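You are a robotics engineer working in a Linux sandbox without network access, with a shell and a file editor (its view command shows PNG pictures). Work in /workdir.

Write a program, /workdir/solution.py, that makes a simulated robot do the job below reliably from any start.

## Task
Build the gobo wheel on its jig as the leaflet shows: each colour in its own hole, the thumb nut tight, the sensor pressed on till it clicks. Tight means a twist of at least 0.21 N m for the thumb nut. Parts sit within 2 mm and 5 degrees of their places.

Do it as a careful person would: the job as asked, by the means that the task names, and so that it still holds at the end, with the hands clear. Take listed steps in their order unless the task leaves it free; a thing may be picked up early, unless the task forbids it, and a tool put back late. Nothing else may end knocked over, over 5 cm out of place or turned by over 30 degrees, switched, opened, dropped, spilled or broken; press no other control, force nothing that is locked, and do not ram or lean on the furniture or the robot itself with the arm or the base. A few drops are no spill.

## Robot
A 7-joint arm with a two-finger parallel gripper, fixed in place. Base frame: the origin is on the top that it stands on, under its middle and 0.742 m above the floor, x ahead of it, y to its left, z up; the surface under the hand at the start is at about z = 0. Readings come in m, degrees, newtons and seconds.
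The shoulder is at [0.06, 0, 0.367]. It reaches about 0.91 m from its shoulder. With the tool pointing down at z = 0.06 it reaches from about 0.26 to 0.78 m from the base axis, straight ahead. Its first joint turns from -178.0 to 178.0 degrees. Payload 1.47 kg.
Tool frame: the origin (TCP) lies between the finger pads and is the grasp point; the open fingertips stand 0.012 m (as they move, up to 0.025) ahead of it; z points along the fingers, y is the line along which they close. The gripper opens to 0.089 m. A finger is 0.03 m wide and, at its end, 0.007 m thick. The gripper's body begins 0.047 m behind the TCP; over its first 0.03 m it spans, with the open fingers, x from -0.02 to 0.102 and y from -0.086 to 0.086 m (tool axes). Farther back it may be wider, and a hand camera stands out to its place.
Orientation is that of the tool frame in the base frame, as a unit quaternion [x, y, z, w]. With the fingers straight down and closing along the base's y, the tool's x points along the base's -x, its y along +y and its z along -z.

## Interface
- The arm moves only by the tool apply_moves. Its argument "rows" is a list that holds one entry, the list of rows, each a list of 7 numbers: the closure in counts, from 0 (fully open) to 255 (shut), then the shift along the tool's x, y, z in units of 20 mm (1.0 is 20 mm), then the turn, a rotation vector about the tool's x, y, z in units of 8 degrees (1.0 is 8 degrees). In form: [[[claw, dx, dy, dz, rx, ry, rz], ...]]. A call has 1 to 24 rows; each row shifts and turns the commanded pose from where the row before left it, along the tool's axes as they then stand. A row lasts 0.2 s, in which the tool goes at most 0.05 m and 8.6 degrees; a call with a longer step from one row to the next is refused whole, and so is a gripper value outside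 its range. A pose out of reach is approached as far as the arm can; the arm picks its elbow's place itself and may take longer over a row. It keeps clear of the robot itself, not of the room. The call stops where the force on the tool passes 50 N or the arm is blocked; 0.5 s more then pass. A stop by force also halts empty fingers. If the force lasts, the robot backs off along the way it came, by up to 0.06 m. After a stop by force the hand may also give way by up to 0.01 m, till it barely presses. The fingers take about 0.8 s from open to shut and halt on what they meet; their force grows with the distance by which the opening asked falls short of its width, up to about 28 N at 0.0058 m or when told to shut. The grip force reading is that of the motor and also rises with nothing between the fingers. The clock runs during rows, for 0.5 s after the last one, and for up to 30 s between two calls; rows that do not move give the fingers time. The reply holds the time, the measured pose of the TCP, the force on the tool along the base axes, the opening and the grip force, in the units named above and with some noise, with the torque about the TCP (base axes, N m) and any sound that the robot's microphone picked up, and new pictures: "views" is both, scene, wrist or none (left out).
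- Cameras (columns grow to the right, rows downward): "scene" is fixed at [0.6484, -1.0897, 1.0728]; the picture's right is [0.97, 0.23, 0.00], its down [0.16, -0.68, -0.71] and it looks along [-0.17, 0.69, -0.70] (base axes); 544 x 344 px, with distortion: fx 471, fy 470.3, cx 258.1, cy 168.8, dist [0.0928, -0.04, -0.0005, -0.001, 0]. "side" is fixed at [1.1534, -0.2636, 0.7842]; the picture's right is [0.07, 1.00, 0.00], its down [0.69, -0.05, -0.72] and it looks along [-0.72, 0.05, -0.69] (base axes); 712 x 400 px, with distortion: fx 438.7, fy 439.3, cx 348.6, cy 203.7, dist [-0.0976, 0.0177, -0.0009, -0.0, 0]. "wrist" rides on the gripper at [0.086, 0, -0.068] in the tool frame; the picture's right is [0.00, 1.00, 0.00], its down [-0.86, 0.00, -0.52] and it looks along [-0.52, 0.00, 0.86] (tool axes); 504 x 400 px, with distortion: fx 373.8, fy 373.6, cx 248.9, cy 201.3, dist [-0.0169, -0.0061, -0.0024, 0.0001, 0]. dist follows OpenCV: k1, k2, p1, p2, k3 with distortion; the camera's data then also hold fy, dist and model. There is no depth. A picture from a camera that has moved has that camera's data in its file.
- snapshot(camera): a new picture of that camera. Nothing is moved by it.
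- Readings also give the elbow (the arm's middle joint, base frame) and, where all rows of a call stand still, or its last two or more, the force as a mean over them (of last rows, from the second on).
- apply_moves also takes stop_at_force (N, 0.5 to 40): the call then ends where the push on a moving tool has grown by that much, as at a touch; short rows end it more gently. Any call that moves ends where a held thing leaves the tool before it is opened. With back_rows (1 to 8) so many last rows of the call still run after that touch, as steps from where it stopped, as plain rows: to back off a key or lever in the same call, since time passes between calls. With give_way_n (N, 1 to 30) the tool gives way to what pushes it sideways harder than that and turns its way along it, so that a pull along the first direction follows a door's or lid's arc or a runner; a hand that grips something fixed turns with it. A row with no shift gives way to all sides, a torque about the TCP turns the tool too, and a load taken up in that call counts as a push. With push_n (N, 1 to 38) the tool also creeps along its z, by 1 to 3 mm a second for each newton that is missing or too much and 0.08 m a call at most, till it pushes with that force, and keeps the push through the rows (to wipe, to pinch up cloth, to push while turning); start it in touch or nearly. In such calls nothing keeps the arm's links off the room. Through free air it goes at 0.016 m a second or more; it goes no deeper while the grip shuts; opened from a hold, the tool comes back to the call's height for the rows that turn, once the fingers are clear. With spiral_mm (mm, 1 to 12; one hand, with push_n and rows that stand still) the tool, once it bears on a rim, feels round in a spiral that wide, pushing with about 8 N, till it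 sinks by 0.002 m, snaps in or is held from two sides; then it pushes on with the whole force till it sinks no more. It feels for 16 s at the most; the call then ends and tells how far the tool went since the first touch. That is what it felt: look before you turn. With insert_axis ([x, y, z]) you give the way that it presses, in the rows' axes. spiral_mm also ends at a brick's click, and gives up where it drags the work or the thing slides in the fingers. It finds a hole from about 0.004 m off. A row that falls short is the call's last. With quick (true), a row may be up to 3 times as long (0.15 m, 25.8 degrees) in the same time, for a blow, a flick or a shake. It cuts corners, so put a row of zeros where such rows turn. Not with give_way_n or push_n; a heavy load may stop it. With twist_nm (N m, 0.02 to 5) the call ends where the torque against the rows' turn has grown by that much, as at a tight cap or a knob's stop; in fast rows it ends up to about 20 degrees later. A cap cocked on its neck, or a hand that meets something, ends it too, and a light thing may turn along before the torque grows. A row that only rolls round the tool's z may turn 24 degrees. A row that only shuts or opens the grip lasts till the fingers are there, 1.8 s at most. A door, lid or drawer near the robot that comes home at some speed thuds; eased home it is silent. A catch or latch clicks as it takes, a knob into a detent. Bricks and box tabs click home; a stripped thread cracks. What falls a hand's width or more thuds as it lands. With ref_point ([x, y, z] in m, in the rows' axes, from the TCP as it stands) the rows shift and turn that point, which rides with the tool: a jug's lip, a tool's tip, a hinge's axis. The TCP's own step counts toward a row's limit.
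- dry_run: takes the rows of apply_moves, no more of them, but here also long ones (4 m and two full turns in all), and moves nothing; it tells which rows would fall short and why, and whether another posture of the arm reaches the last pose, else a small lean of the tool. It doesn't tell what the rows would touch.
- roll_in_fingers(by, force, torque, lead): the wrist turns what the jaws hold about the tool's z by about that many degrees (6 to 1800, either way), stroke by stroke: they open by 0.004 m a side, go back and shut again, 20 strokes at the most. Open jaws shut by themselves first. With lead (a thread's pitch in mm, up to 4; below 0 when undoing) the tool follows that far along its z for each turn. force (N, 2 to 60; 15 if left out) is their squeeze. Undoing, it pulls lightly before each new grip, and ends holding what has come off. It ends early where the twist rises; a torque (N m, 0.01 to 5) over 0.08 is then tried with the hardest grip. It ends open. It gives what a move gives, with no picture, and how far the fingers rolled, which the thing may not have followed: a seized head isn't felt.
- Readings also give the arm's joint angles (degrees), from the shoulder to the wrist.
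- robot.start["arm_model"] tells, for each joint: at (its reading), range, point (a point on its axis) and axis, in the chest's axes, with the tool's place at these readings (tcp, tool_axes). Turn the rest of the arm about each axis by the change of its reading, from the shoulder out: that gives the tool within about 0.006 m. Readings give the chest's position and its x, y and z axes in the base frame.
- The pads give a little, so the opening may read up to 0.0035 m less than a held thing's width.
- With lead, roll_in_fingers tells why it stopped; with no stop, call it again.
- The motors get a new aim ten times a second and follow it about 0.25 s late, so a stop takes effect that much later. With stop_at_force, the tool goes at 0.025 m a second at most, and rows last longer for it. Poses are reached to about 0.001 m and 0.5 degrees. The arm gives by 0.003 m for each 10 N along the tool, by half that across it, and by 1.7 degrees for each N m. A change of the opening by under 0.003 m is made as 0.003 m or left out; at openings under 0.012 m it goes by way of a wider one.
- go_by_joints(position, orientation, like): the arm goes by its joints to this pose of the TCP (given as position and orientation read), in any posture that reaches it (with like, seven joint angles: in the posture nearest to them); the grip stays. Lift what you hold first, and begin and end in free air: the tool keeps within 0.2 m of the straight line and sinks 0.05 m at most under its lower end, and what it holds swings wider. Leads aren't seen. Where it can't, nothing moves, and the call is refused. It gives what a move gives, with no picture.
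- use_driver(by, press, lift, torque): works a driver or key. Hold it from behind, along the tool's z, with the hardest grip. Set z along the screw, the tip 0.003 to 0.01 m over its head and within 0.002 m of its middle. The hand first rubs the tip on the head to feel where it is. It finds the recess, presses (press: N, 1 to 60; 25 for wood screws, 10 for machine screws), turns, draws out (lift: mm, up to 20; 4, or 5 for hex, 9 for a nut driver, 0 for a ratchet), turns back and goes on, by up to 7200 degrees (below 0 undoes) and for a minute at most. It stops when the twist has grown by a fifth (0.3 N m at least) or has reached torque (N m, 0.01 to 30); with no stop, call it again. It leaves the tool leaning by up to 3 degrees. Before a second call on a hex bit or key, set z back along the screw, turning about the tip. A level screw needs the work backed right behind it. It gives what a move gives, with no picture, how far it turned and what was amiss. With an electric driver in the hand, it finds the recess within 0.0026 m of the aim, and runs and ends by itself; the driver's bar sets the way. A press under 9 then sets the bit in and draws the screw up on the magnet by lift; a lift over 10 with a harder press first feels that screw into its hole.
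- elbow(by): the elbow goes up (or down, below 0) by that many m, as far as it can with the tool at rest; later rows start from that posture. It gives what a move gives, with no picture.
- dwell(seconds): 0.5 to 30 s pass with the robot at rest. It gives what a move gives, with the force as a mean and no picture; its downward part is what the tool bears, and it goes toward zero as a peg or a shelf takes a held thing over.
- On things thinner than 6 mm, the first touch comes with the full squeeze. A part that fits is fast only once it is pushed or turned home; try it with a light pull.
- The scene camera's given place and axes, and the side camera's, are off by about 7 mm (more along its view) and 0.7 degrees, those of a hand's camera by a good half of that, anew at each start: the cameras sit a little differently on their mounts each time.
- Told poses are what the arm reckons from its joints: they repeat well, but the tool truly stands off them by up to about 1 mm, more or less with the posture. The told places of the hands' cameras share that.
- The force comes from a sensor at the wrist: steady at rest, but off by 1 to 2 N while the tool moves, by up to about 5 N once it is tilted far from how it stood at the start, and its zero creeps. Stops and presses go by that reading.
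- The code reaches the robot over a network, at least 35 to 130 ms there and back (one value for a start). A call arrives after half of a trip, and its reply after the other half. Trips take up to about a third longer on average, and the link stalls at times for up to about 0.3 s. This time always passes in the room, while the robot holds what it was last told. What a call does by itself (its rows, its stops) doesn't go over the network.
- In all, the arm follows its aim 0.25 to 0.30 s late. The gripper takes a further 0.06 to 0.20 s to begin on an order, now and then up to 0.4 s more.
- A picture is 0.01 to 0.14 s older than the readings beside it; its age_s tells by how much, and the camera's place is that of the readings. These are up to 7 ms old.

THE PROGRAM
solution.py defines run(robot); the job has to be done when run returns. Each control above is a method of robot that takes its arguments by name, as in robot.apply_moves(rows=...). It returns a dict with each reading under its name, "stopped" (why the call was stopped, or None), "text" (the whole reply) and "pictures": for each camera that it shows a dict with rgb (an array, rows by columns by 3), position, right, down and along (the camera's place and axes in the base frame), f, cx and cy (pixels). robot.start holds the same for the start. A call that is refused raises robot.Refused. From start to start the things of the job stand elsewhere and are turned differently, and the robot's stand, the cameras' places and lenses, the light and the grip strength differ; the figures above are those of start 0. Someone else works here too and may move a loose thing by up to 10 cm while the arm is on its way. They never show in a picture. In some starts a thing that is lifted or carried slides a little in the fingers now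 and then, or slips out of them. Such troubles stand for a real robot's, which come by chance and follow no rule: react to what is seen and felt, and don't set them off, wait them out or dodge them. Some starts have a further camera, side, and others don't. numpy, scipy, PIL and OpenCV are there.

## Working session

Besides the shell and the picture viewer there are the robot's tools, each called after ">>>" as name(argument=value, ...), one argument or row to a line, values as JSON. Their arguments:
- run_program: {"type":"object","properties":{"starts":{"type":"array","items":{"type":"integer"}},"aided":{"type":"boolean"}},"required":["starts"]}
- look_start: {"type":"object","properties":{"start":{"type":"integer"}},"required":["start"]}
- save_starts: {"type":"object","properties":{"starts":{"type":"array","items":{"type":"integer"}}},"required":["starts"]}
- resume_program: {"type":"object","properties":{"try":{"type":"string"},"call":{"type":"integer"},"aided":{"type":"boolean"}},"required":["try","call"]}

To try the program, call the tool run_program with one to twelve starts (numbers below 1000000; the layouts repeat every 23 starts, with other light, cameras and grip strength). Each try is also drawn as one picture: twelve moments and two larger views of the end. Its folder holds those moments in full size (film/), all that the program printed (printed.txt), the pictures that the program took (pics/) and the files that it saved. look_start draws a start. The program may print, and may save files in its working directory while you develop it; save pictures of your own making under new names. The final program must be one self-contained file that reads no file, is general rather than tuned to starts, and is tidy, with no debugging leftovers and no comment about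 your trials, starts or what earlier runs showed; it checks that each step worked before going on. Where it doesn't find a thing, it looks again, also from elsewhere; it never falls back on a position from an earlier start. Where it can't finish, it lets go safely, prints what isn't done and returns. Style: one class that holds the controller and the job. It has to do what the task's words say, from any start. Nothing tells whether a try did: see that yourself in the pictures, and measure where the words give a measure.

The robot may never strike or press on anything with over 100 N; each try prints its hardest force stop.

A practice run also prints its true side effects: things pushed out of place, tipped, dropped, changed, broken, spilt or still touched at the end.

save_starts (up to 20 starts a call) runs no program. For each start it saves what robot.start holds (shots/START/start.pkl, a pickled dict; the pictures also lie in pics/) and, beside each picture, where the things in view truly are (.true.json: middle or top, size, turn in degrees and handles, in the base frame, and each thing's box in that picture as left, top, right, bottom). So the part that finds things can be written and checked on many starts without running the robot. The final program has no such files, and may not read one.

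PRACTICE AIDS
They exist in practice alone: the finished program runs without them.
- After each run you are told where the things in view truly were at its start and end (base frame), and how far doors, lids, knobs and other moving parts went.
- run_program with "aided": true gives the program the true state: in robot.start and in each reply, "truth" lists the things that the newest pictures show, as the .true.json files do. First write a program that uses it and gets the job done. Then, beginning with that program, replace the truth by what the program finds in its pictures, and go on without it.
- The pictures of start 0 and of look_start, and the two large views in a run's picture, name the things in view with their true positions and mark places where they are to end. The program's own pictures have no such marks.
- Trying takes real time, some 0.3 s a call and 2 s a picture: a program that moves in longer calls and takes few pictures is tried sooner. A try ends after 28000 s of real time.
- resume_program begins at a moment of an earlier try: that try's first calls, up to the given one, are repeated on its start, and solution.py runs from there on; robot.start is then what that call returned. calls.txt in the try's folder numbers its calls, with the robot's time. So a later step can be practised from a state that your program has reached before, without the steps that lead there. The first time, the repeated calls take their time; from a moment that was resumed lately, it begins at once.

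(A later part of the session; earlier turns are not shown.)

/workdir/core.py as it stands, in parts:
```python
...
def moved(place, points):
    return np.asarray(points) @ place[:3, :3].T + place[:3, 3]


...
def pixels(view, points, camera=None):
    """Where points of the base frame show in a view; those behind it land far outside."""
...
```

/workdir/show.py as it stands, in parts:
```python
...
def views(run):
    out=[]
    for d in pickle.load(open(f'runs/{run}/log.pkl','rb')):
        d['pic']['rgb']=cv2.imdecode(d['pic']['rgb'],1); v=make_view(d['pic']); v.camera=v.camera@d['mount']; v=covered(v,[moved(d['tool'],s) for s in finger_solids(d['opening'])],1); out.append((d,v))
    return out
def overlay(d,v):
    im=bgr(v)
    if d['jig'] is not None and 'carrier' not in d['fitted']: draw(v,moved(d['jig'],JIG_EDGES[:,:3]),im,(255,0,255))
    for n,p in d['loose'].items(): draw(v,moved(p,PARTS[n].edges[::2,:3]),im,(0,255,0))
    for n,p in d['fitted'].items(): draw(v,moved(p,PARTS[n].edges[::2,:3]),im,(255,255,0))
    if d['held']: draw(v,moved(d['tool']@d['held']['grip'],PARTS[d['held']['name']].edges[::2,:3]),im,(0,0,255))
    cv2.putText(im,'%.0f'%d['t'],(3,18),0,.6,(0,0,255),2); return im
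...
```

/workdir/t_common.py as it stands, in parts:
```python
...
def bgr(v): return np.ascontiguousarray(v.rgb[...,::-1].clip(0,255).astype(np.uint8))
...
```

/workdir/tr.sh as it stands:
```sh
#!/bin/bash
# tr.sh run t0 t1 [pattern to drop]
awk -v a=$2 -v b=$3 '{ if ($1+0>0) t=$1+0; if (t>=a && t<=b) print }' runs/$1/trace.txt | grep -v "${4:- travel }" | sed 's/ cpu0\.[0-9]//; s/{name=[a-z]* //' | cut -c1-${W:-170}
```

```bash
cd /workdir && sed -n 1,400p src/d_job.py
```

```text
# ---------------------------------------------------------------- the controller and the job

WIDE_OPEN = 0.089
ARM_GIVE = 0.00033                                      # m for each N from the side
NUT_PITCH, NUT_TRAVEL, NUT_TORQUE = 1.5, 2160, 0.3      # mm, degrees, N m


class Slipped(Exception):
    """The held part has left the fingers."""


class GoboWheelBuilder:
    """Drives the arm, keeps track of the things on the table and works through the leaflet's steps."""

    def __init__(self, robot):
        self.robot = robot
        self.claw = 0
        self.mount = np.eye(4)          # correction to the wrist camera's told place
        self.jig = self.leaflet = self.white = self.bare = None
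        self.heights = np.zeros(level_grid(*REACH, MAP_CELL).shape[:2])
        self.loose = {}                 # name: where the part was last seen
        self.fitted = {}                # name: where the part sits on the jig
        self.refused = []               # hand poses that have turned out to be out of reach
        self.held = None
        self.heard = []
        self.take(robot.start)

    # ------------------------------------------------------------ moving

    def take(self, reply, aim=None):
        """Notes a reply.  Rows count from the commanded pose, which readings show only with some scatter."""
        self.reply, self.opening = reply, reply["opening"]
        self.heard.append(str(reply.get("heard")))
        self.tool = np.eye(4)
        self.tool[:3, :3] = Rotation.from_quat(reply["orientation"]).as_matrix()
        self.tool[:3, 3] = reply["position"]
        miss = np.linalg.inv(self.tool if aim is None else aim) @ self.tool
        if aim is None or reply["stopped"] or np.linalg.norm(miss[:3, 3]) > 0.003:
            self.aim = self.tool
        else:
            self.aim = aim @ nudge(0.3 * np.r_[miss[:3, 3], Rotation.from_matrix(miss[:3, :3]).as_rotvec()])
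        if self.held and (self.opening < self.held.width - 0.004 or "left the tool" in str(reply["stopped"])):
            self.loose[self.held.name], self.held = frame(*self.tool[:2, 3]), None
            raise Slipped
        return reply

    def rows_through(self, tools):
        rows = []
        for before, after in zip([self.aim, *tools], tools):
            step = np.linalg.inv(before) @ after
            turn = Rotation.from_matrix(step[:3, :3]).as_rotvec(degrees=True)
            rows.append([self.claw, *(step[:3, 3] / 0.02).tolist(), *(turn / 8).tolist()])
        return rows

    def follow(self, tools, **options):
        """Moves through the tool frames, with a row or more for each; tells why it was stopped, if it was."""
        while tools:
            tools = [step for pair in zip([self.aim, *tools], tools) for step in between(*pair, 0.048, 8.4)]
            batch, tools = tools[:24], tools[24:]
            if self.take(self.robot.apply_moves(rows=[self.rows_through(batch)], **options), batch[-1])["stopped"]:
                return self.reply["stopped"]
        return None

    def straight(self, pose, step=0.02, **options):
        return self.follow(between(self.aim, hand_frame(pose), step, 6), **options)

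    def feel(self, pose, force=5.0):
        """Goes slowly toward a pose; true if something was touched, which leaves the commanded pose on that line."""
        start, stopped = self.aim, self.straight(pose, step=0.004, stop_at_force=force)
        if "on the row's line" in str(stopped):
            self.aim = min(between(start, hand_frame(pose), 0.0002, 1),
                           key=lambda each: np.linalg.norm(each[:3, 3] - self.tool[:3, 3]))
        return bool(stopped)

    def rise(self, by):
        self.straight(raised(pose_of(self.aim), by), step=0.012)

    def set_jaws(self, opening):
        """Opens to about that width; 0 grips as hard as the hand can."""
        self.claw = round(np.interp(opening / MM, [0, 16.1, 29.9, 46.9, 68, 88.9], [255, 210, 170, 120, 60, 0]))
        self.follow([self.aim])

    def solids(self, but=None, jig=(*JIG_BODY, *JIG_PEGS)):
        """The known things as convex solids in the base frame."""
        things = [(self.jig, jig), (self.leaflet, [LEAFLET_SOLID])]
        things += [(place, PARTS[name].solids) for name, place in {**self.loose, **self.fitted}.items()
                   if name != but]
        return [moved(place, solid) for place, solids in things if place is not None for solid in solids]

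    def room(self, poses, opening=None, but=None, cargo=False):
        points = hand_points(self.opening if opening is None else opening)
        if cargo and self.held:
            corners = PARTS[self.held.name].corners
            points = np.vstack([points, *(moved(self.held.grip, corners * [k, k, 1]) for k in (1, 0.7, 0.4, 0.1))])
        return gaps(poses, points, self.solids(but), self.heights)

    def crowding(self, poses, opening=None, but=None, least=0.002):
        """A cost for each hand pose: low with room to spare, infinite if it doesn't fit or is out of reach."""
        gap, unknown, in_reach = self.room(poses, opening, but)
        cost = (np.maximum(0.012 - gap[:, :-1], 0) ** 2).sum(1) / 0.004 ** 2 + unknown / 0.005
        cost += np.array([(about_arm(pose)[3] / 90) ** 2 for pose in poses])
        for refused in self.refused:
            in_reach &= (np.abs(wrapped(poses - refused)) > [0.004, 0.004, 0.004, 15, 5]).any(1)
        return np.where(in_reach & (gap[:, :-1].min(1) > least) & (gap[:, -1] > 0), cost, np.inf)

    def route(self, goal):
        """The lowest way to a hand pose that keeps clear of things, or None."""
        start, options = pose_of(self.aim), []
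        ends, unknown_at_ends, _ = self.room([start, goal], cargo=True)
        wanted = np.minimum(ends.min(0) - 0.002, 0.02)
        for way in ways(start, goal):
            gap, unknown, in_reach = self.room(swing(way, 0.012, 5), cargo=True)
            if in_reach[3:].all() and (gap.min(0) > np.minimum(wanted, 0.004)).all():
                options.append((max((wanted - gap.min(0)).max(), unknown.max() - unknown_at_ends.max()), way))
                if options[-1][0] <= 0:
                    break
        return min(options, key=lambda option: option[0])[1] if options else None

    def travel(self, goal, then=None):
        """Goes to a hand pose, if the arm can get there and on to a further one."""
        way = self.route(goal)
        if way is None:
            return False
        coarse = swing(way + ([] if then is None else [then]), 0.15, 30)
        coarse = coarse[np.unique(np.linspace(0, len(coarse) - 1, 24).round().astype(int))]
        if "fall short" in self.robot.dry_run(rows=[self.rows_through([hand_frame(p) for p in coarse])])["text"]:
            return False
        if self.follow([hand_frame(pose) for pose in swing(way, 0.04, 8)]) and not self.held:
            self.rise(0.05)
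        return np.linalg.norm(self.tool[:3, 3] - goal[:3]) < 0.01

    def travel_to_best(self, poses, costs, lead_in=lambda pose: pose):
        """Goes to the lead-in of the cheapest pose that can be reached; gives its index, or None."""
        order = [index for index in np.argsort(costs)[:12] if np.isfinite(costs[index])]
        if order:
            self.raise_elbow()
        for fresh_posture in (False, True):
            if order and fresh_posture:
                self.unwind()
            for index in order:
                if self.travel(lead_in(poses[index]), poses[index]):
                    return index
        if not self.wrist_turned_over():
            self.refused += [poses[index] for index in order]
        return None

    def raise_elbow(self):
        """Brings the elbow back up where it has drifted far out to a side."""
        if abs(self.reply["joint angles"][2]) > 45 and abs(pose_of(self.aim)[4]) < 15:
            self.take(self.robot.elbow(by=0.3))

    def wrist_turned_over(self):
        return abs(self.reply["joint angles"][4]) > 100

    def unwind(self):
        """Rises and brings the arm into its plain upright posture."""
        direction = np.clip(bearing(self.tool[:3, 3])[1], -90, 90)
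        goal = pose_at(0.45, direction, 0.45, tilt=10)
        if self.jig is None or not self.travel(goal):
            self.rise(max(0.45 - self.tool[2, 3], 0))
        quaternion = Rotation.from_matrix(hand_frame(goal)[:3, :3]).as_quat()
        with suppress(self.robot.Refused):
            self.take(self.robot.go_by_joints(position=goal[:3].tolist(), orientation=quaternion.tolist(),
                                              like=[direction, -10, 0, 100, 0, 70, 0]))

    # ------------------------------------------------------------ looking

    def look(self):
        """A wrist picture taken at rest, with the fingers struck out."""
        self.follow([self.aim], views="wrist")
        view = make_view(self.reply["pictures"]["wrist"])
        view.camera = view.camera @ self.mount
        return covered(view, [moved(self.tool, solid) for solid in finger_solids(self.opening)], 1)

    def look_wide(self):
        if self.claw:
            self.set_jaws(WIDE_OPEN)
        return self.look()

    def look_at(self, point, distance, sides):
        """Pictures of a point from as near each side (twist and tilt) as the arm has room for."""
        choices = np.array(list(product((1, 1.25, 1.6), range(-120, 121, 30), (-15, 0, 15, 31, 45))))
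        poses = [looking_at(point, distance * further, twist, tilt) for further, twist, tilt in choices]
        costs, views = self.crowding(poses, WIDE_OPEN, least=0.015) * 0.1, []
        for side in sides:
            index = self.travel_to_best(poses, costs + np.abs(choices - [1, *side]) @ [4, 1 / 30, 1 / 20])
            if index is not None:
                views.append(self.look_wide())
                costs[(choices[:, 1:] == choices[index, 1:]).all(1)] = np.inf
        return views

    def survey(self, offset=0.0):
        """Pictures of the whole table in reach, from well above everything on it."""
        inner = [pose_at(0.45, direction + offset, 0.42, tilt=10) for direction in range(-90, 91, 45)]
        outer = [pose_at(0.62, direction - offset, 0.42, tilt=31) for direction in range(85, -86, -34)]
        return [self.look_wide() for pose in inner + outer if self.travel(pose)]

    def study_table(self):
        """Finds jig, leaflet and parts, and sets the camera's mount right on the jig."""
        views = []
        for offset in (0, 17, -17):
            views += self.survey(offset)
            clear = [covered(view, STAND_SOLIDS) for view in views]
            (jig, jig_score), (leaflet, leaflet_score) = find_jig(clear), find_leaflet(clear)
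            if jig_score > 0.38 and leaflet_score > 0.35:
                break
        else:
            raise RuntimeError("the jig or the leaflet was not found")
        self.jig, self.leaflet, self.white = jig, leaflet, paper_white(clear, leaflet)

        close = self.look_at(jig[:3, 3] + [0, 0, 0.04], 0.27, [(-90, 15), (0, 15), (90, 15)])
        close += self.look_at(jig[:3, 3] + [0, 0, 0.05], 0.19, [(0, 0)])
        close = [covered(view, STAND_SOLIDS) for view in close]
        self.jig, self.mount = calibrate(close, jig)
        for view in views + close:
            view.camera = view.camera @ self.mount
        if shows(close, JIG_EDGES, self.jig) < 0.45:
            raise RuntimeError("the jig does not look as expected")

        self.find_parts(views)
        known = STAND_SOLIDS + self.solids()
        near_jig = np.vstack([moved(self.jig, ring(radius, 0, count=60)[:, :3]) for radius in (140, 170, 200)])
        colours = [colour_at(covered(view, known), near_jig) for view in close]
        self.heights, self.bare = map_table(views, known, np.median(colours, 0) + 1)

    def find_parts(self, views):
        """Notes the loose parts that the views show, and gives their names."""
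        names = [name for name in STEPS if name not in self.fitted and not (self.held and self.held.name == name)]
        fixed = STAND_SOLIDS + [moved(self.leaflet, LEAFLET_SOLID)]
        fixed += [moved(self.jig, each) for each in JIG_BODY + JIG_PEGS]
        fixed += [moved(place, each) for name, place in self.fitted.items() for each in PARTS[name].solids]
        found = [sight for view in views
                 for sight in sightings(covered(view, fixed, 1), names, self.white, self.loose)]
        places = {name: sight.place for name, sight in identify(found, names, self.loose).items()}
        self.loose.update(places)
        return set(places)

    def fallen_in(self, views, name, spots, step):
        solids = STAND_SOLIDS + self.solids(name, JIG_BODY)
        return find_fallen(views, name, spots, step, self.white, self.jig, solids) if views else []

    def examine(self, name, middle):
        """Looks closely from three sides at how a part lies: its place, and how well it shows."""
        views = self.look_at(middle, 0.16 + PARTS[name].radius, [(-120, 0), (0, 0), (120, 0)])
        spots = layers(around(frame(*middle), 0.01, 0.002), middle[2] + np.arange(-0.01, 0.011, 0.002))
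        place, score = (self.fallen_in(views, name, spots, 15) or [(frame(*middle), 0.0)])[0]
        if name == "collar" and place[2, 2] < 0:
            place = place @ frame(*2 * PARTS[name].middle, roll=180)
        if score and standing(place):
            place = frame(*place[:2, 3], 0.0, yaw_of(place))
            place = settle_on(views, name, place)[0] if name in PLATES else place
        return place, score

    def search(self, name):
        """Looks for a part, in any attitude, around its last known place and then all over the table."""
        last = self.loose.pop(name, None)
        for offset in (None, 17, 0, -17)[last is None:]:
            if offset is None:
                views = self.look_at(last[:3, 3], 0.36, [(-90, 0), (0, 15), (90, 0)])
                spots = layers(around(last, 0.17, 0.004), np.arange(0.005, 0.125, 0.004))
            else:
                views = self.survey(offset)
                spots = layers(level_grid(*REACH, 0.004).reshape(-1, 3), (0.007, 0.011, 0.016))
            places = [self.loose.pop(name)] if name in self.find_parts(views) else []
            places = [place for place, score in self.fallen_in(views, name, spots, 30) if score > 0.15] + places
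            best = 0.45
            for _ in range(4):
                if places and best < 0.6:
                    place, score = self.examine(name, moved(places[0], PARTS[name].middle))
                    if score > best:
                        self.loose[name], best = place, score
                    places = [each for each in places if apart(each, places[0]) > 0.025]
            if name in self.loose:
                return
        raise RuntimeError(f"{name} was not found")

    # ------------------------------------------------------------ taking parts

    def seat(self, name):
        """Where a part belongs; a gobo's hole goes with the carrier."""
        base = self.fitted.get("carrier", self.jig) if name in HOLES else self.jig
        return frame(*moved(base, PARTS[name].seat * [1, 1, 0])[:2], PARTS[name].seat[2], yaw_of(self.jig))

    def seat_poses(self, name, grip):
        """The hand poses that bring a part, held in that way, to its seat, and their costs."""
        poses = [pose_of(self.seat(name) @ frame(yaw=turn) @ np.linalg.inv(grip))
                 for turn in range(0, 360, PARTS[name].period or 10)]
        opening = (self.held.width if self.held else PARTS[name].grips[0][0] + 0.002) + 0.007
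        return poses, self.crowding(raised(np.array(poses), resting_height(name, grip)), opening, least=0.0)

    def seat_costs(self, name, poses):
        """For each of these like grasps of a part, the cost of the best way onto its seat."""
        costs = [self.seat_poses(name, np.linalg.inv(hand_frame(pose)) @ self.loose[name])[1].min()
                 for pose in (poses if PARTS[name].period == 360 else poses[:1])]
        return np.resize(costs, len(poses))

    def keeps_in_view(self, name, poses):
        """From which hand poses nothing hides a part from the wrist camera."""
        cameras, solids = np.array([moved(hand_frame(pose), WRIST_CAMERA) for pose in poses]), self.solids(name)
        top = moved(self.loose[name], PARTS[name].probe[::8])
        return np.all([in_sight(cameras, point, STAND_SOLIDS + solids) for point in top], 0)

    def grasps(self, name):
        """The ways to take a part: hand pose, width, opening, whether it can go on the jig so, and cost.

        Only where no plain grasp reaches its seat does a part go on the jig by its rim or in a leaning hand.
        """
        kinds = [*product([0], PARTS[name].grips + [RIM_GRIP] * (name in HOLES)),
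                 *product((12, -12, 22, -22, 32, -32, 42, 50), PARTS[name].grips)]
        found, upright_reaches = [], False
        for tilt, (width, tips, turns) in kinds:
            detour = 10 + abs(tilt) / 5
            cheapest = min((each.cost for each in found), default=np.inf)
            if upright_reaches and (tips == RIM_GRIP[1] or (tilt and cheapest < detour)):
                continue
            poses = [grasp_pose(self.loose[name], width, tips, turn, tilt) for turn in turns]
            onward = np.full(len(poses), np.inf)
            if not tilt or (abs(tilt) < 25 and not upright_reaches):
                onward = self.seat_costs(name, poses)
                upright_reaches |= not tilt and np.isfinite(onward).any()
            in_view = self.keeps_in_view(name, poses)
            for spare, penalty in ((0.016, 0), (0.008, 2)):
                costs = np.maximum(*(self.crowding([drawn_back(pose, back) for pose in poses], width + spare, name)
                                     for back in (0, 0.035)))
                costs += penalty + np.where(np.isfinite(onward), np.minimum(onward / 4, 5) + abs(tilt) / 10, detour)
                found += [SimpleNamespace(pose=poses[i], width=width, opening=width + spare, cost=costs[i],
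                                          direct=np.isfinite(onward[i]))
                          for i in np.flatnonzero(in_view & np.isfinite(costs))]
        return found

    def come_near(self, name, distance, shunned):
        """Brings the hand that far in front of the best grasp of a part; gives the grasp, or None."""
        grasps = self.grasps(name)
        costs = [each.cost + shunned(each.pose) for each in grasps]
        if grasps and distance < 0.1:
            self.set_jaws(grasps[np.argmin(costs)].opening)
        index = self.travel_to_best([each.pose for each in grasps], costs, lambda pose: drawn_back(pose, distance))
        if index is None:
            return None
        if distance < 0.1 and abs(self.opening - grasps[index].opening) > 0.003:
            self.set_jaws(grasps[index].opening)
        return grasps[index]

    def take_up(self, name, tried):
        """One attempt to grip a part and lift it, from another side than those tried; gives the grasp, or None."""
        def shunned(pose):
            return sum(2 * (abs(wrapped(pose[3] - yaw)) < 35) for yaw in tried)

        if not self.come_near(name, 0.12, shunned) or name not in self.find_parts([self.look()]):
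            self.recover(name)
        before, facing = self.loose[name], yaw_of(self.aim)
        grasp = self.come_near(name, 0.036, lambda pose: shunned(pose) + abs(wrapped(pose[3] - facing)) / 45)
        if not grasp:
            return None
        tried.append(grasp.pose[3])
        place, score = locate(self.look(), name, before, around(before, 0.006, 0.0005))
        if score < 0.4:
            return None
        pose = grasp.pose + np.r_[place[:3, 3] - before[:3, 3], wrapped(yaw_of(place) - yaw_of(before)), 0]
        self.straight(drawn_back(pose, 0.03))
        if not self.feel(pose):
            self.set_jaws(0)
            if abs(self.opening - grasp.width) < 0.003 and self.note_grip(name, grasp.width, place):
                self.rise(0.03)
                return grasp
            self.set_jaws(grasp.opening)
        self.straight(drawn_back(pose, 0.04))
        return None

    def note_grip(self, name, width, place):
        """Measures how the part, still standing, sits between the closed fingers; false if it isn't the part."""
        view, to_tool, along, across = self.look(), np.linalg.inv(self.tool), *self.tool[:3, :2].T * [1, 1, 0]
        spot = place[:3, 3] - across * moved(to_tool, place[:3, 3])[1]
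        place, score = locate(view, name, place, spot + np.outer(np.arange(-6, 6.1, 0.5), unit(along)) * MM)
        colour = colour_at(view, moved(place, PARTS[name].probe)) / self.white
        if score < 0.3 or (name in HOLES and rules_out(name, colour)):
            return False
        if name == "sensor":
            squared = yaw_of(place) - wrapped(yaw_of(place) - yaw_of(self.tool), 90)
            place = frame(*place[:3, 3] - across * moved(to_tool, place[:3, 3])[1], squared)
        self.held = SimpleNamespace(name=name, width=width, grip=to_tool @ place, view=view, tool=self.tool)
        del self.loose[name]
        return True

    def check_grip(self, view):
        """Follows a part that has slid in the fingers; false if it has swung too far to be fitted so."""
        held = self.held
        if stayed_put(held.view, view, held.name, held.tool @ held.grip):
            return True
        before, now = (np.linalg.inv(tool) @ locate_held(each, held.name, tool @ held.grip, tool, self.white)
                       for each, tool in ((held.view, held.tool), (view, self.tool)))
        change = now @ np.linalg.inv(before)
        held.grip, held.view, held.tool = change @ held.grip, view, self.tool
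        return change[2, 2] > np.cos(np.radians(8))

    def let_go(self):
        """Opens a little and draws straight back; gives where the part was left."""
        held, self.held = self.held, None
```

```bash
cd /workdir && sed -n 400,770p src/d_job.py
```

```text
        held, self.held = self.held, None
        place = self.tool @ held.grip
        self.set_jaws(held.width + 0.007)
        self.straight(drawn_back(pose_of(self.aim), 0.036), step=0.012)
        return place

    def set_aside(self):
        """Puts the held part down, as near upright as may be, on a bare spot from which it is easy to take."""
        name, grip, grid = self.held.name, self.held.grip, level_grid(*REACH, MAP_CELL)
        rest = best_rest(name, grip, hand_points(self.held.width))
        radius = np.linalg.norm(grid[..., :2] - SHOULDER[:2], axis=2)
        for _ in range(3):
            free = np.uint8(self.bare)
            for corners in STAND_SOLIDS + self.solids():
                cv2.fillConvexPoly(free, cv2.convexHull(np.int32(np.round((corners[:, :2] - REACH[0]) / MAP_CELL))), 0)
            spare = cv2.distanceTransform(free, cv2.DIST_L2, 5) * MAP_CELL - PARTS[name].radius
            spots = grid[::2, ::2][((spare > 0.03) & (radius > 0.3) & (radius < 0.64))[::2, ::2]]
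            if not len(spots):
                break
            poses = np.array([(*spot[:2], rest.height, bearing(spot)[1], rest.tilt) for spot in spots])
            poses[:, :2] = [2 * pose[:2] - moved(hand_frame(pose) @ grip, PARTS[name].middle)[:2] for pose in poses]
            costs = np.linalg.norm(spots - self.tool[:3, 3], axis=1) / 0.05
            costs += np.maximum(0.06 - sample(np.float32(spare), (spots[:, :2] - REACH[0]) / MAP_CELL), 0) / 0.006
            costs += self.crowding(poses, self.held.width + 0.016, least=-0.001)
            for tilt in (0,) if rest.upright else (-30, 50):
                onward = [grasp_pose(frame(*spot), 0.032, 0.006, bearing(spot)[1], tilt) for spot in spots]
                costs += np.minimum(self.crowding(onward, 0.048), 50)
            index = self.travel_to_best(poses, costs, lambda pose: raised(pose, 0.03))
            if index is None:
                break
            self.feel(raised(poses[index], -0.012), 4)
            if self.tool[2, 3] < rest.height + 0.007:
                place = self.let_go()
                self.loose[name] = frame(*place[:2, 3], 0.0, yaw_of(place)) if rest.upright else place
                return
            self.bare &= np.linalg.norm(grid - spots[index], axis=2) > PARTS[name].radius
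            self.rise(0.03)
        raise RuntimeError(f"there is no free spot to put {name} down")

    def take_fallen(self, name, tried):
        """One attempt to grip a part that lies in any attitude and to draw it clear; true if it came free."""
        place, best = self.loose[name], {}
        grasps = fallen_grasps(name, place)
        for first in range(0, len(grasps), 300):
            batch = grasps[first:first + 300]
            if len(best) >= 12 and batch[0].cost > min(each.cost for each in best.values()):
                break
            for width in {each.width for each in batch}:
                alike = [each for each in batch if each.width == width]
                costs = np.maximum(*(self.crowding([drawn_back(each.pose, back) for each in alike], width + 0.009,
                                                   least=0.001) for back in (0, 0.035)))
                for each, cost in zip(alike, costs):
                    each.cost += cost / 2 + sum(3 * (np.abs(wrapped(each.pose - pose))[3:] < 20).all() for pose in tried)
                    side = tuple(each.pose[3:])
                    if each.cost < (best[side].cost if side in best else np.inf):
                        best[side] = each
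        grasps = sorted(best.values(), key=lambda each: each.cost)
        if not grasps:
            raise RuntimeError(f"there is no room to take {name}")
        self.set_jaws(grasps[0].width + 0.009)
        index = self.travel_to_best([each.pose for each in grasps], [each.cost for each in grasps],
                                    lambda pose: drawn_back(pose, 0.036))
        if index is None:
            raise RuntimeError(f"{name} lies out of reach")
        pose, width = grasps[index].pose, grasps[index].width
        tried.append(pose)
        self.set_jaws(width + 0.009)
        if not self.feel(pose) or np.linalg.norm(self.tool[:3, 3] - pose[:3]) < 0.003:
            self.set_jaws(0)
            if abs(self.opening - width - 0.001) < 0.004:
                grip = np.linalg.inv(self.tool) @ self.loose.pop(name)
                self.held = SimpleNamespace(name=name, width=width, grip=grip)
            else:
                self.set_jaws(width + 0.009)
        clear = drawn_back(pose, 0.036)
        if self.held and apart(place, self.jig) < 0.012:
            clear = raised(pose, max(ABOVE_SPINDLE + 0.005 - place[2, 3], 0.01))
        if self.feel(clear, 15) and self.held:
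            self.loose[name] = self.let_go()
        return bool(self.held)

    def recover(self, name):
        """Finds a part anew, and stands it on a free spot if it has fallen or no plain grasp can get at it."""
        tried = []
        for _ in range(8):
            self.search(name)
            if standing(self.loose[name]) and self.grasps(name):
                return
            with suppress(Slipped):
                if self.take_fallen(name, tried):
                    self.set_aside()
                    tried.clear()
        raise RuntimeError(f"{name} could not be stood up")

    def pick(self, name):
        """Takes a part from the table; tells whether it can go on the jig as it is held."""
        tried = []
        for _ in range(7):
            if self.wrist_turned_over():
                self.unwind()
            if name not in self.loose or not standing(self.loose[name]) or len(tried) in (2, 5):
                self.recover(name)
            grasp = self.take_up(name, tried)
            if grasp:
                return grasp.direct
        raise RuntimeError(f"{name} could not be gripped")

    def hemmed_in(self, name):
        """Whether the parts that go on the jig before it would leave the hand little room to take a part."""
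        if name not in self.loose or apart(self.loose[name], self.jig) > 0.25:
            return False
        fitted, self.fitted = self.fitted, {each: self.seat(each) for each in STEPS[:STEPS.index(name)]}
        cost = min((each.cost for each in self.grasps(name)), default=np.inf)
        self.fitted = fitted
        return cost > 15

    def make_room(self):
        """Moves those parts away from the jig that the wheel would hem in."""
        for name in STEPS[1:]:
            if self.hemmed_in(name):
                try:
                    self.pick(name)
                    self.set_aside()
                except Slipped:
                    self.recover(name)

    # ------------------------------------------------------------ fitting parts

    def follow_carrier(self, view):
        """Measures the carrier anew, with the gobos in it, as it has some play on its drive pin."""
        before, filled = self.fitted["carrier"], [name for name in HOLES if name in self.fitted]
        edges = np.vstack([CARRIER_EDGES, *(GOBO_EDGES + np.r_[PARTS[name].seat - PARTS["carrier"].seat, 0, 0, 0]
                                            for name in filled)])
        edges = edges[in_sight(moved(before, edges[:, :3]), view.camera[:3, 3], self.solids())]
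        if self.held:
            view = covered(view, [moved(self.tool @ self.held.grip, each) for each in PARTS[self.held.name].solids], 2)
        spots, turns = around(self.seat("carrier"), 0.001, 0.001), yaws(0.5, yaw_of(self.jig), 8)
        place, _ = best_place(support([view], edges, spots, turns), spots, turns)
        place, _ = fit([view], edges, place, (1, 1, 0, 0, 0, 2), reaches=(3, 2, 2))
        for name in ["carrier", *filled]:
            self.fitted[name] = place @ np.linalg.inv(before) @ self.fitted[name]

    def foot_above_seat(self):
        return (self.tool @ self.held.grip)[2, 3] - PARTS[self.held.name].seat[2]

    def side_force(self):
        self.follow([self.aim])
        return np.array(self.reply["mean force"][:2])

    def rub_round(self, radius):
        """Bears lightly on what the held part has met and rubs it round; true if the part has sunk."""
        pose, z = pose_of(self.aim), self.tool[2, 3]
        self.follow([hand_frame((*pose[:2] + polar(radius * min(k / 3, 1, (16 - k) / 3), 45 * k),
                                 z - 0.0025 * min(k / 8, 1), *pose[3:])) for k in range(1, 17)])
        return z - self.tool[2, 3] > 0.0014

    def lower_by_feel(self, pose, rest):
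        """Lowers the held part to its resting height; where it catches, the hand yields to the push from the side."""
        free, radius = self.side_force(), 0.0015
        for _ in range(5):
            self.feel(raised(pose, rest - 0.003), 4)
            if self.foot_above_seat() < rest + 0.0025:
                return True
            if radius > 0.004:
                break
            if self.rub_round(radius):
                shift = np.r_[np.clip((self.side_force() - free) * ARM_GIVE, -0.0015, 0.0015), 0, 0, 0]
                pose = pose + shift
                self.straight(pose_of(self.aim) + shift)
            else:
                radius += 0.001
                self.rise(0.005)
        return False

    def lower_onto_seat(self, name):
        """Lines the held part up over its seat and lowers it; true once it sits."""
        hover = 0.017 if name in HOLES else 0.014 if name == "sensor" else ABOVE_SPINDLE - PARTS[name].seat[2]
        poses, costs = self.seat_poses(name, self.held.grip)
        index = self.travel_to_best(poses, costs, lambda pose: raised(pose, hover))
        for _ in range(3):
            if index is None:
                return False
            view = self.look()
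            if not self.check_grip(view):
                return False
            if name in HOLES:
                self.follow_carrier(view)
            poses, costs = self.seat_poses(name, self.held.grip)
            if not np.isfinite(costs[index]):
                index = self.travel_to_best(poses, costs, lambda pose: raised(pose, hover))
                continue
            self.straight(raised(poses[index], hover - 0.003))
            if self.lower_by_feel(poses[index], resting_height(name, self.held.grip)):
                return True
            self.rise(hover - self.foot_above_seat())
        return False

    def sits_right(self, name, view, yaw):
        """Looks, from further sides if need be, whether a part sits where it belongs, and notes the answer."""
        views, sides = [view], [(60, 25), (-60, 25)]
        while views:
            if name in HOLES:
                self.fitted[name] = self.seat(name)
                self.follow_carrier(views[0])
            seat = frame(*self.seat(name)[:3, 3], yaw)
            seen, score = locate(views[0], name, seat, around(seat, 0.005, 0.0005))
            colour = colour_at(views[0], moved(seen, PARTS[name].probe)) / self.white
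            if score > 0.4 and apart(seen, seat) < 0.0028 and not (name in HOLES and rules_out(name, colour)):
                self.fitted[name] = seen
                return True
            self.fitted[name] = seat
            views = self.look_at(seat[:3, 3], 0.2, [sides.pop()]) if sides else []
        self.loose[name] = self.fitted.pop(name)
        return False

    def all_sit_right(self, names):
        view = (self.look_at(self.jig[:3, 3] + [0, 0, 0.07], 0.24, [(0, 25)]) or [self.look()])[0]
        return all([self.sits_right(name, view, yaw_of(self.fitted[name])) for name in names])

    def square_carrier(self):
        """Turns the carrier to the middle of its play on the drive pin."""
        width, tips, turns = PARTS["carrier"].grips[0]
        for _ in range(4):
            self.set_jaws(width + 0.008)
            poses = [grasp_pose(self.fitted["carrier"], width, tips, turn, 0) for turn in turns]
            costs = self.crowding(poses, width + 0.008, "carrier", least=0.0)
            index = self.travel_to_best(poses, costs, lambda pose: raised(pose, 0.04))
            if index is None:
                return
            self.follow_carrier(self.look())
            askew = wrapped(yaw_of(self.fitted["carrier"]) - yaw_of(self.jig))
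            if abs(askew) < 0.7:
                return
            pose = np.r_[self.jig[:2, 3], poses[index][2:]]
            if not self.feel(pose):
                self.set_jaws(0)
                self.follow([frame(*self.jig[:2, 3], yaw=-askew) @ frame(*-self.jig[:2, 3]) @ self.aim])
                self.set_jaws(width + 0.008)
            self.rise(0.04)

    def turn_wrist(self, angle):
        """Turns the open hand about the spindle until the last joint stands at that angle."""
        yaw, turn = yaw_of(self.aim), self.reply["joint angles"][6] - angle
        self.follow([hand_frame((*self.jig[:2, 3], self.aim[2, 3], yaw + turn * share, 0)) for share in (0.5, 1)])

    def roll(self, by, torque):
        """Rolls the nut, from a posture that leaves room for the strokes; tells how far the fingers rolled."""
        self.turn_wrist(-80 * np.sign(by))
        self.raise_elbow()
        self.take(self.robot.roll_in_fingers(by=by, force=20, torque=torque, lead=NUT_PITCH * float(np.sign(by))))
        return abs(self.reply["fingers rolled"])

    def tighten_nut(self):
        """Runs the nut down the spindle; true if the twist rose past what is asked only at the thread's end.

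        A nut that binds early or never gets tight is run up again.
        """
        width, self.held, rolled = self.held.width, None, 0.0
        self.set_jaws(width + 0.014)
        self.straight(grasp_pose(self.jig @ frame(z=0.106), width, 0.004, yaw_of(self.aim) - yaw_of(self.jig), 0))
        for _ in range(12):
            rolled += self.roll(600, NUT_TORQUE)
            tight = "rose to the torque" in str(self.reply["stopped"])
            if tight or rolled > 1.3 * NUT_TRAVEL:
                break
        tight = tight and rolled > 0.75 * NUT_TRAVEL
        if not tight:
            self.roll(-min(rolled + 180, 1800), 2 * NUT_TORQUE)
            self.set_jaws(width + 0.014)
        self.rise(0.036)
        self.turn_wrist(0)
        return tight

    def press_sensor(self):
        """Presses on the sensor with the shut fingertips, harder and harder, until it clicks."""
        top = self.fitted["sensor"] @ frame(*2 * PARTS["sensor"].middle)
        poses = np.array([grasp_pose(top, 0.0, 0.0, *each) for each in product(range(0, 360, 90), (0, -12, -22))])
        costs = self.crowding(poses, 0.0, "sensor") + np.abs(wrapped(poses[:, 3] - yaw_of(self.aim))) / 45
        self.set_jaws(0)
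        index = self.travel_to_best(poses, costs - poses[:, 4], lambda pose: raised(pose, 0.03))
        if index is None:
            return
        pose = poses[index]
        self.straight(raised(pose, 0.008))
        self.feel(raised(pose, -0.003), 4)
        for force in (15, 28, 38, 38):
            if not self.clicked():
                self.follow([self.aim] * 6, push_n=force, give_way_n=1)
        self.straight(raised(pose, 0.036), step=0.012)

    def clicked(self):
        return any(word in sound for sound in self.heard for word in ("snap", "click"))

    def fit_part(self, name):
        """One attempt to bring a part from the table to its seat; one that goes astray is stood on the table again."""
        try:
            direct = self.pick(name)
            self.heard.clear()
            if not (direct and self.lower_onto_seat(name)):
                self.set_aside()
                return
        except Slipped:
            self.recover(name)
            return
        if name == "nut":
            if self.tighten_nut():
                self.fitted[name] = self.seat(name)
                return
            self.loose[name] = self.seat(name)
        else:
            yaw = yaw_of(self.let_go())
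            if self.sits_right(name, self.look(), yaw):
                return
        self.recover(name)

    def to_do(self):
        return [name for name in STEPS if name not in self.fitted]

    def build(self):
        self.unwind()
        self.study_table()
        attempts = Counter()
        while self.to_do():
            name = self.to_do()[0]
            attempts[name] += 1
            if attempts[name] > 8:
                raise RuntimeError(f"{name} could not be fitted")
            if name == "carrier":
                self.make_room()
            if name == "disc":
                if not self.all_sit_right(GOBO_STEPS):
                    continue
                self.square_carrier()
            self.fit_part(name)
        for _ in range(3):
            if not self.clicked():
                self.press_sensor()
        if not self.clicked():
            self.loose["sensor"] = self.fitted.pop("sensor")
            raise RuntimeError("the sensor did not click")
        if not self.all_sit_right([*GOBO_STEPS, "nut", "sensor"]):
            raise RuntimeError("the finished wheel does not look right")

    def stand_down(self):
        """Puts down what the hand still holds, and takes the hand clear."""
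        with suppress(RuntimeError, Slipped, self.robot.Refused):
            if self.held:
                self.set_aside()
        with suppress(Slipped, self.robot.Refused):
            if self.held:
                self.feel(raised(pose_of(self.aim), -self.tool[2, 3]), 4)
                self.let_go()
        with suppress(self.robot.Refused):
            self.rise(max(0.25 - self.tool[2, 3], 0))

    def run(self):
        try:
            self.build()
            print("The gobo wheel is built.")
        except (RuntimeError, self.robot.Refused) as trouble:
            print(f"Stopped: {trouble}. Not done: {', '.join(self.to_do())}.")
        finally:
            self.stand_down()


def run(robot):
    GoboWheelBuilder(robot).run()
```

```bash
cd /workdir && ./tr.sh 032_start166 940 1024 | cut -c1-220 | head -90; awk 'length>120{print FILENAME": "FNR": "length}' src/[a-y]_*.py; python3 -m pyflakes core.py 2>&1 | head
```

```text
 941.1 rub_round 0.0025 -> False 
 943.2 feel (381.4 -211.0 92.3 y-48.4 t-6.0 tw-15) 4 -> True (381.8 -211.8 104.4 y-48.4 t-5.9 tw-15) F[0.4, -0.5, -0.2] o24.0 foot10.1
 947.0 rub_round 0.0035 -> True 
 949.7 feel (381.9 -211.9 92.3 y-48.4 t-6.0 tw-15) 4 -> True (383.4 -213.4 101.6 y-48.4 t-5.4 tw-15) F[3.4, -3.2, -2.3] o24.0 foot7.3
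 953.5 rub_round 0.0035 -> True 
 956.1 feel (383.1 -212.8 92.3 y-48.4 t-6.0 tw-15) 4 -> True (383.3 -213.1 98.0 y-48.5 t-5.5 tw-15) F[1.6, -1.4, -2.0] o24.0 foot3.7
 959.9 rub_round 0.0035 -> False 
 962.3 check_grip view -> True width=0.0235 grip=<2.1 -0.1 32.3 y-179.8 t174.0>} o24.0
 965.0 feel (381.4 -211.0 92.3 y-48.4 t-6.0 tw-15) 4 -> True (380.9 -211.0 104.3 y-48.4 t-6.2 tw-15) F[0.1, -0.7, 0.1] o24.0 foot10.0
 968.8 rub_round 0.0015 -> False 
 970.8 feel (381.4 -211.0 92.3 y-48.4 t-6.0 tw-15) 4 -> True (381.4 -210.7 104.4 y-48.4 t-6.2 tw-15) F[0.1, -0.3, 0.6] o24.0 foot10.1
 974.6 rub_round 0.0025 -> False 
 976.5 feel (381.4 -211.0 92.3 y-48.4 t-6.0 tw-15) 4 -> True (381.8 -211.3 104.2 y-48.4 t-6.2 tw-15) F[-3.7, 0.9, 16.1] o24.0 foot9.9
 980.3 rub_round 0.0035 -> False 
 982.4 feel (381.4 -211.0 92.3 y-48.4 t-6.0 tw-15) 4 -> True (381.8 -210.3 104.0 y-48.5 t-5.9 tw-15) F[0.0, 0.2, -0.1] o24.0 foot9.7
 983.9 check_grip view -> True width=0.0235 grip=<2.1 -0.1 32.3 y-179.8 t174.0>} o24.0
 986.6 feel (381.4 -211.0 92.3 y-48.4 t-6.0 tw-15) 4 -> True (381.5 -210.8 104.1 y-48.5 t-5.9 tw-15) F[0.3, -0.4, 0.6] o24.0 foot9.8
 990.4 rub_round 0.0015 -> False 
 992.4 feel (381.4 -211.0 92.3 y-48.4 t-6.0 tw-15) 4 -> True (381.4 -211.1 104.0 y-48.5 t-5.9 tw-15) F[0.2, -0.2, 0.0] o24.0 foot9.7
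 996.1 rub_round 0.0025 -> True 
 998.9 feel (381.8 -212.1 92.3 y-48.4 t-6.0 tw-15) 4 -> True (383.5 -213.3 100.8 y-48.5 t-5.7 tw-15) F[2.5, -2.2, -0.5] o24.0 foot6.5
1002.7 rub_round 0.0025 -> True 
1005.4 feel (383.0 -213.0 92.3 y-48.4 t-6.0 tw-15) 4 -> True (383.6 -213.2 97.4 y-48.5 t-5.8 tw-15) F[0.5, -0.8, 1.1] o24.0 foot3.1
1005.4 lower_onto_seat sensor -> True 
1008.2 let_go -> <382.9 -212.2 65.1 y131.3 t0.2> 
   locate sensor [-0.4737  0.7147] 1.5 0.69
1009.0 sits_right sensor view 131.3017 -> True 
1009.0 fit_part sensor -> None  cpu1.4
1013.7 feel (380.1 -209.2 105.5 y312.8 t0.0 tw-14) 4 -> True (380.4 -209.1 109.6 y-47.1 t0.0 tw-14) F[-0.2, 0.0, 1.5] o0.0
   HEARD snap 1017.3
1018.5 press_sensor -> None 
1022.7 follow_carrier view -> None <0.3 0.0 58.0 y0.2 t0.0>
   locate orange [-0.03   -0.0167] -0.0 0.74
1022.7 sits_right orange view 0.0111 -> True 
1022.7 follow_carrier view -> None <0.3 0.0 58.0 y0.2 t0.0>
   locate green [-0.2956 -0.0376] 0.1 0.78
1022.7 sits_right green view -0.0602 -> True 
1022.7 follow_carrier view -> None <0.3 0.0 58.0 y0.2 t0.0>
   locate white [0.2756 0.0042] 0.1 0.68
1022.7 sits_right white view -0.0575 -> True 
1022.7 follow_carrier view -> None <0.3 0.0 58.0 y0.2 t0.0>
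   locate red [ 0.1936 -0.0098] 0.1 0.74
1022.7 sits_right red view -0.0575 -> True 
1022.7 follow_carrier view -> None <0.3 0.0 58.0 y0.2 t0.0>
   locate pink [-0.5858  0.4804] 0.1 0.73
1022.7 sits_right pink view -0.0575 -> True 
1022.7 follow_carrier view -> None <0.3 0.0 58.0 y0.2 t0.0>
   locate blue [-0.0761  0.1196] 0.1 0.79
1022.7 sits_right blue view -0.0575 -> True 
1022.7 follow_carrier view -> None <0.3 0.0 58.0 y0.2 t0.0>
   locate yellow [ 0.1478 -0.4072] 0.1 0.77
1022.7 sits_right yellow view -0.0575 -> True 
1022.7 follow_carrier view -> None <0.3 0.0 58.0 y0.2 t0.0>
   locate purple [-0.0204  0.2088] 0.1 0.74
1022.7 sits_right purple view -0.0575 -> True 
   locate nut [-0.2991  0.3574] -131.4 0.98
1022.7 sits_right nut view 131.3505 -> True 
   locate sensor [0.0832 0.3512] -0.8 0.68
1022.7 sits_right sensor view 132.8398 -> True 
1022.7 all_sit_right [10] -> True 
The gobo wheel is built.
src/c_plan.py: 189: 122
src/d_job.py: 452: 121
python3.13: No module named pyflakes
```

```bash
cd /workdir && ./tr.sh 032_start166 905 941 | cut -c1-220 | head -60; cat show.py; ls runs/032_start166/pics | tail -20
```

```text
 912.4 tighten_nut -> True 
 912.4 fit_part nut -> None  cpu1.7
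 915.1 find_parts [view] -> {'sensor'} 
   locate sensor [0.1497 0.1747] 2.0 0.56
 921.9 feel (331.0 -403.1 32.2 y299.5 t0.0 tw-4) -> False (330.8 -403.6 31.6 y-60.3 t0.1 tw-4) F[0.3, 0.0, -0.2] o39.2
   locate sensor [-0.7785  0.712 ] 1.8 0.44
 923.8 note_grip sensor 0.0235 <331.0 -403.1 0.0 y119.5 t0.0> -> True width=0.0235 grip=<-0.9 -0.0 31.9 y180.0 t179.8>} o24.0
 925.1 take_up sensor [297.5127] -> {pose=(330.8 -403.3 32.2 y297.5 t0.0 tw-6) width=0.0235 opening=0.0395 cost=0.5084 direct=True} 
   WAY 4 0.130
   HELD sensor [-1.1525  0.0954  0.495 ] 2.2
   HELD sensor [1.8492 0.0186 0.994 ] 3.9
 928.5 check_grip view -> True width=0.0235 grip=<2.1 -0.1 32.3 y-179.8 t174.0>} o24.0
 931.5 feel (381.4 -211.0 92.3 y-48.4 t-6.0 tw-15) 4 -> True (382.2 -211.6 104.4 y-48.5 t-5.7 tw-15) F[0.0, -0.4, 0.2] o24.0 foot10.1
 935.3 rub_round 0.0015 -> False 
 937.3 feel (381.4 -211.0 92.3 y-48.4 t-6.0 tw-15) 4 -> True (382.1 -211.1 104.5 y-48.5 t-6.3 tw-15) F[0.0, -0.1, 0.3] o24.0 foot10.2
import sys,pickle
from t_common import *
def views(run):
    out=[]
    for d in pickle.load(open(f'runs/{run}/log.pkl','rb')):
        d['pic']['rgb']=cv2.imdecode(d['pic']['rgb'],1); v=make_view(d['pic']); v.camera=v.camera@d['mount']; v=covered(v,[moved(d['tool'],s) for s in finger_solids(d['opening'])],1); out.append((d,v))
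    return out
def overlay(d,v):
    im=bgr(v)
    if d['jig'] is not None and 'carrier' not in d['fitted']: draw(v,moved(d['jig'],JIG_EDGES[:,:3]),im,(255,0,255))
    for n,p in d['loose'].items(): draw(v,moved(p,PARTS[n].edges[::2,:3]),im,(0,255,0))
    for n,p in d['fitted'].items(): draw(v,moved(p,PARTS[n].edges[::2,:3]),im,(255,255,0))
    if d['held']: draw(v,moved(d['tool']@d['held']['grip'],PARTS[d['held']['name']].edges[::2,:3]),im,(0,0,255))
    cv2.putText(im,'%.0f'%d['t'],(3,18),0,.6,(0,0,255),2); return im
if __name__=='__main__':
    t0,t1=float(sys.argv[2]),float(sys.argv[3]); V=[x for x in views(sys.argv[1]) if t0<=x[0]['t']<=t1][:12]
    mont([overlay(*x) for x in V],'v/a.png',min(4,len(V)),float(sys.argv[4]) if len(sys.argv)>4 else .9)
522_wrist.json
522_wrist.png
526_wrist.json
526_wrist.png
550_wrist.json
550_wrist.png
554_wrist.json
554_wrist.png
558_wrist.json
558_wrist.png
562_wrist.json
562_wrist.png
584_wrist.json
584_wrist.png
598_wrist.json
598_wrist.png
616_wrist.json
616_wrist.png
628_wrist.json
628_wrist.png
```

```bash
cd /workdir && cat > t25.py <<'E'
import sys
from show import *
run,t0,t1=sys.argv[1],float(sys.argv[2]),float(sys.argv[3])
V=[x for x in views(run) if t0<=x[0]['t']<=t1][:3]
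ims=[]
for d,v in V:
    p=d['tool']@d['held']['grip'] if d['held'] else d['loose']['sensor']
    c=pixels(v,moved(p,np.array([0,0,0.011]))).astype(int)
    x0,y0=np.clip(c[0]-80,0,344),np.clip(c[1]-80,0,240)
    for im in (bgr(v),overlay(d,v)):
        ims.append(cv2.resize(im[y0:y0+160,x0:x0+160],None,fx=3,fy=3,interpolation=cv2.INTER_CUBIC))
cv2.imwrite('v/a.png',np.vstack([np.hstack(ims[0::2]),np.hstack(ims[1::2])]))
E
python3 t25.py 032_start166 917 929
```

```text
(no output)
```

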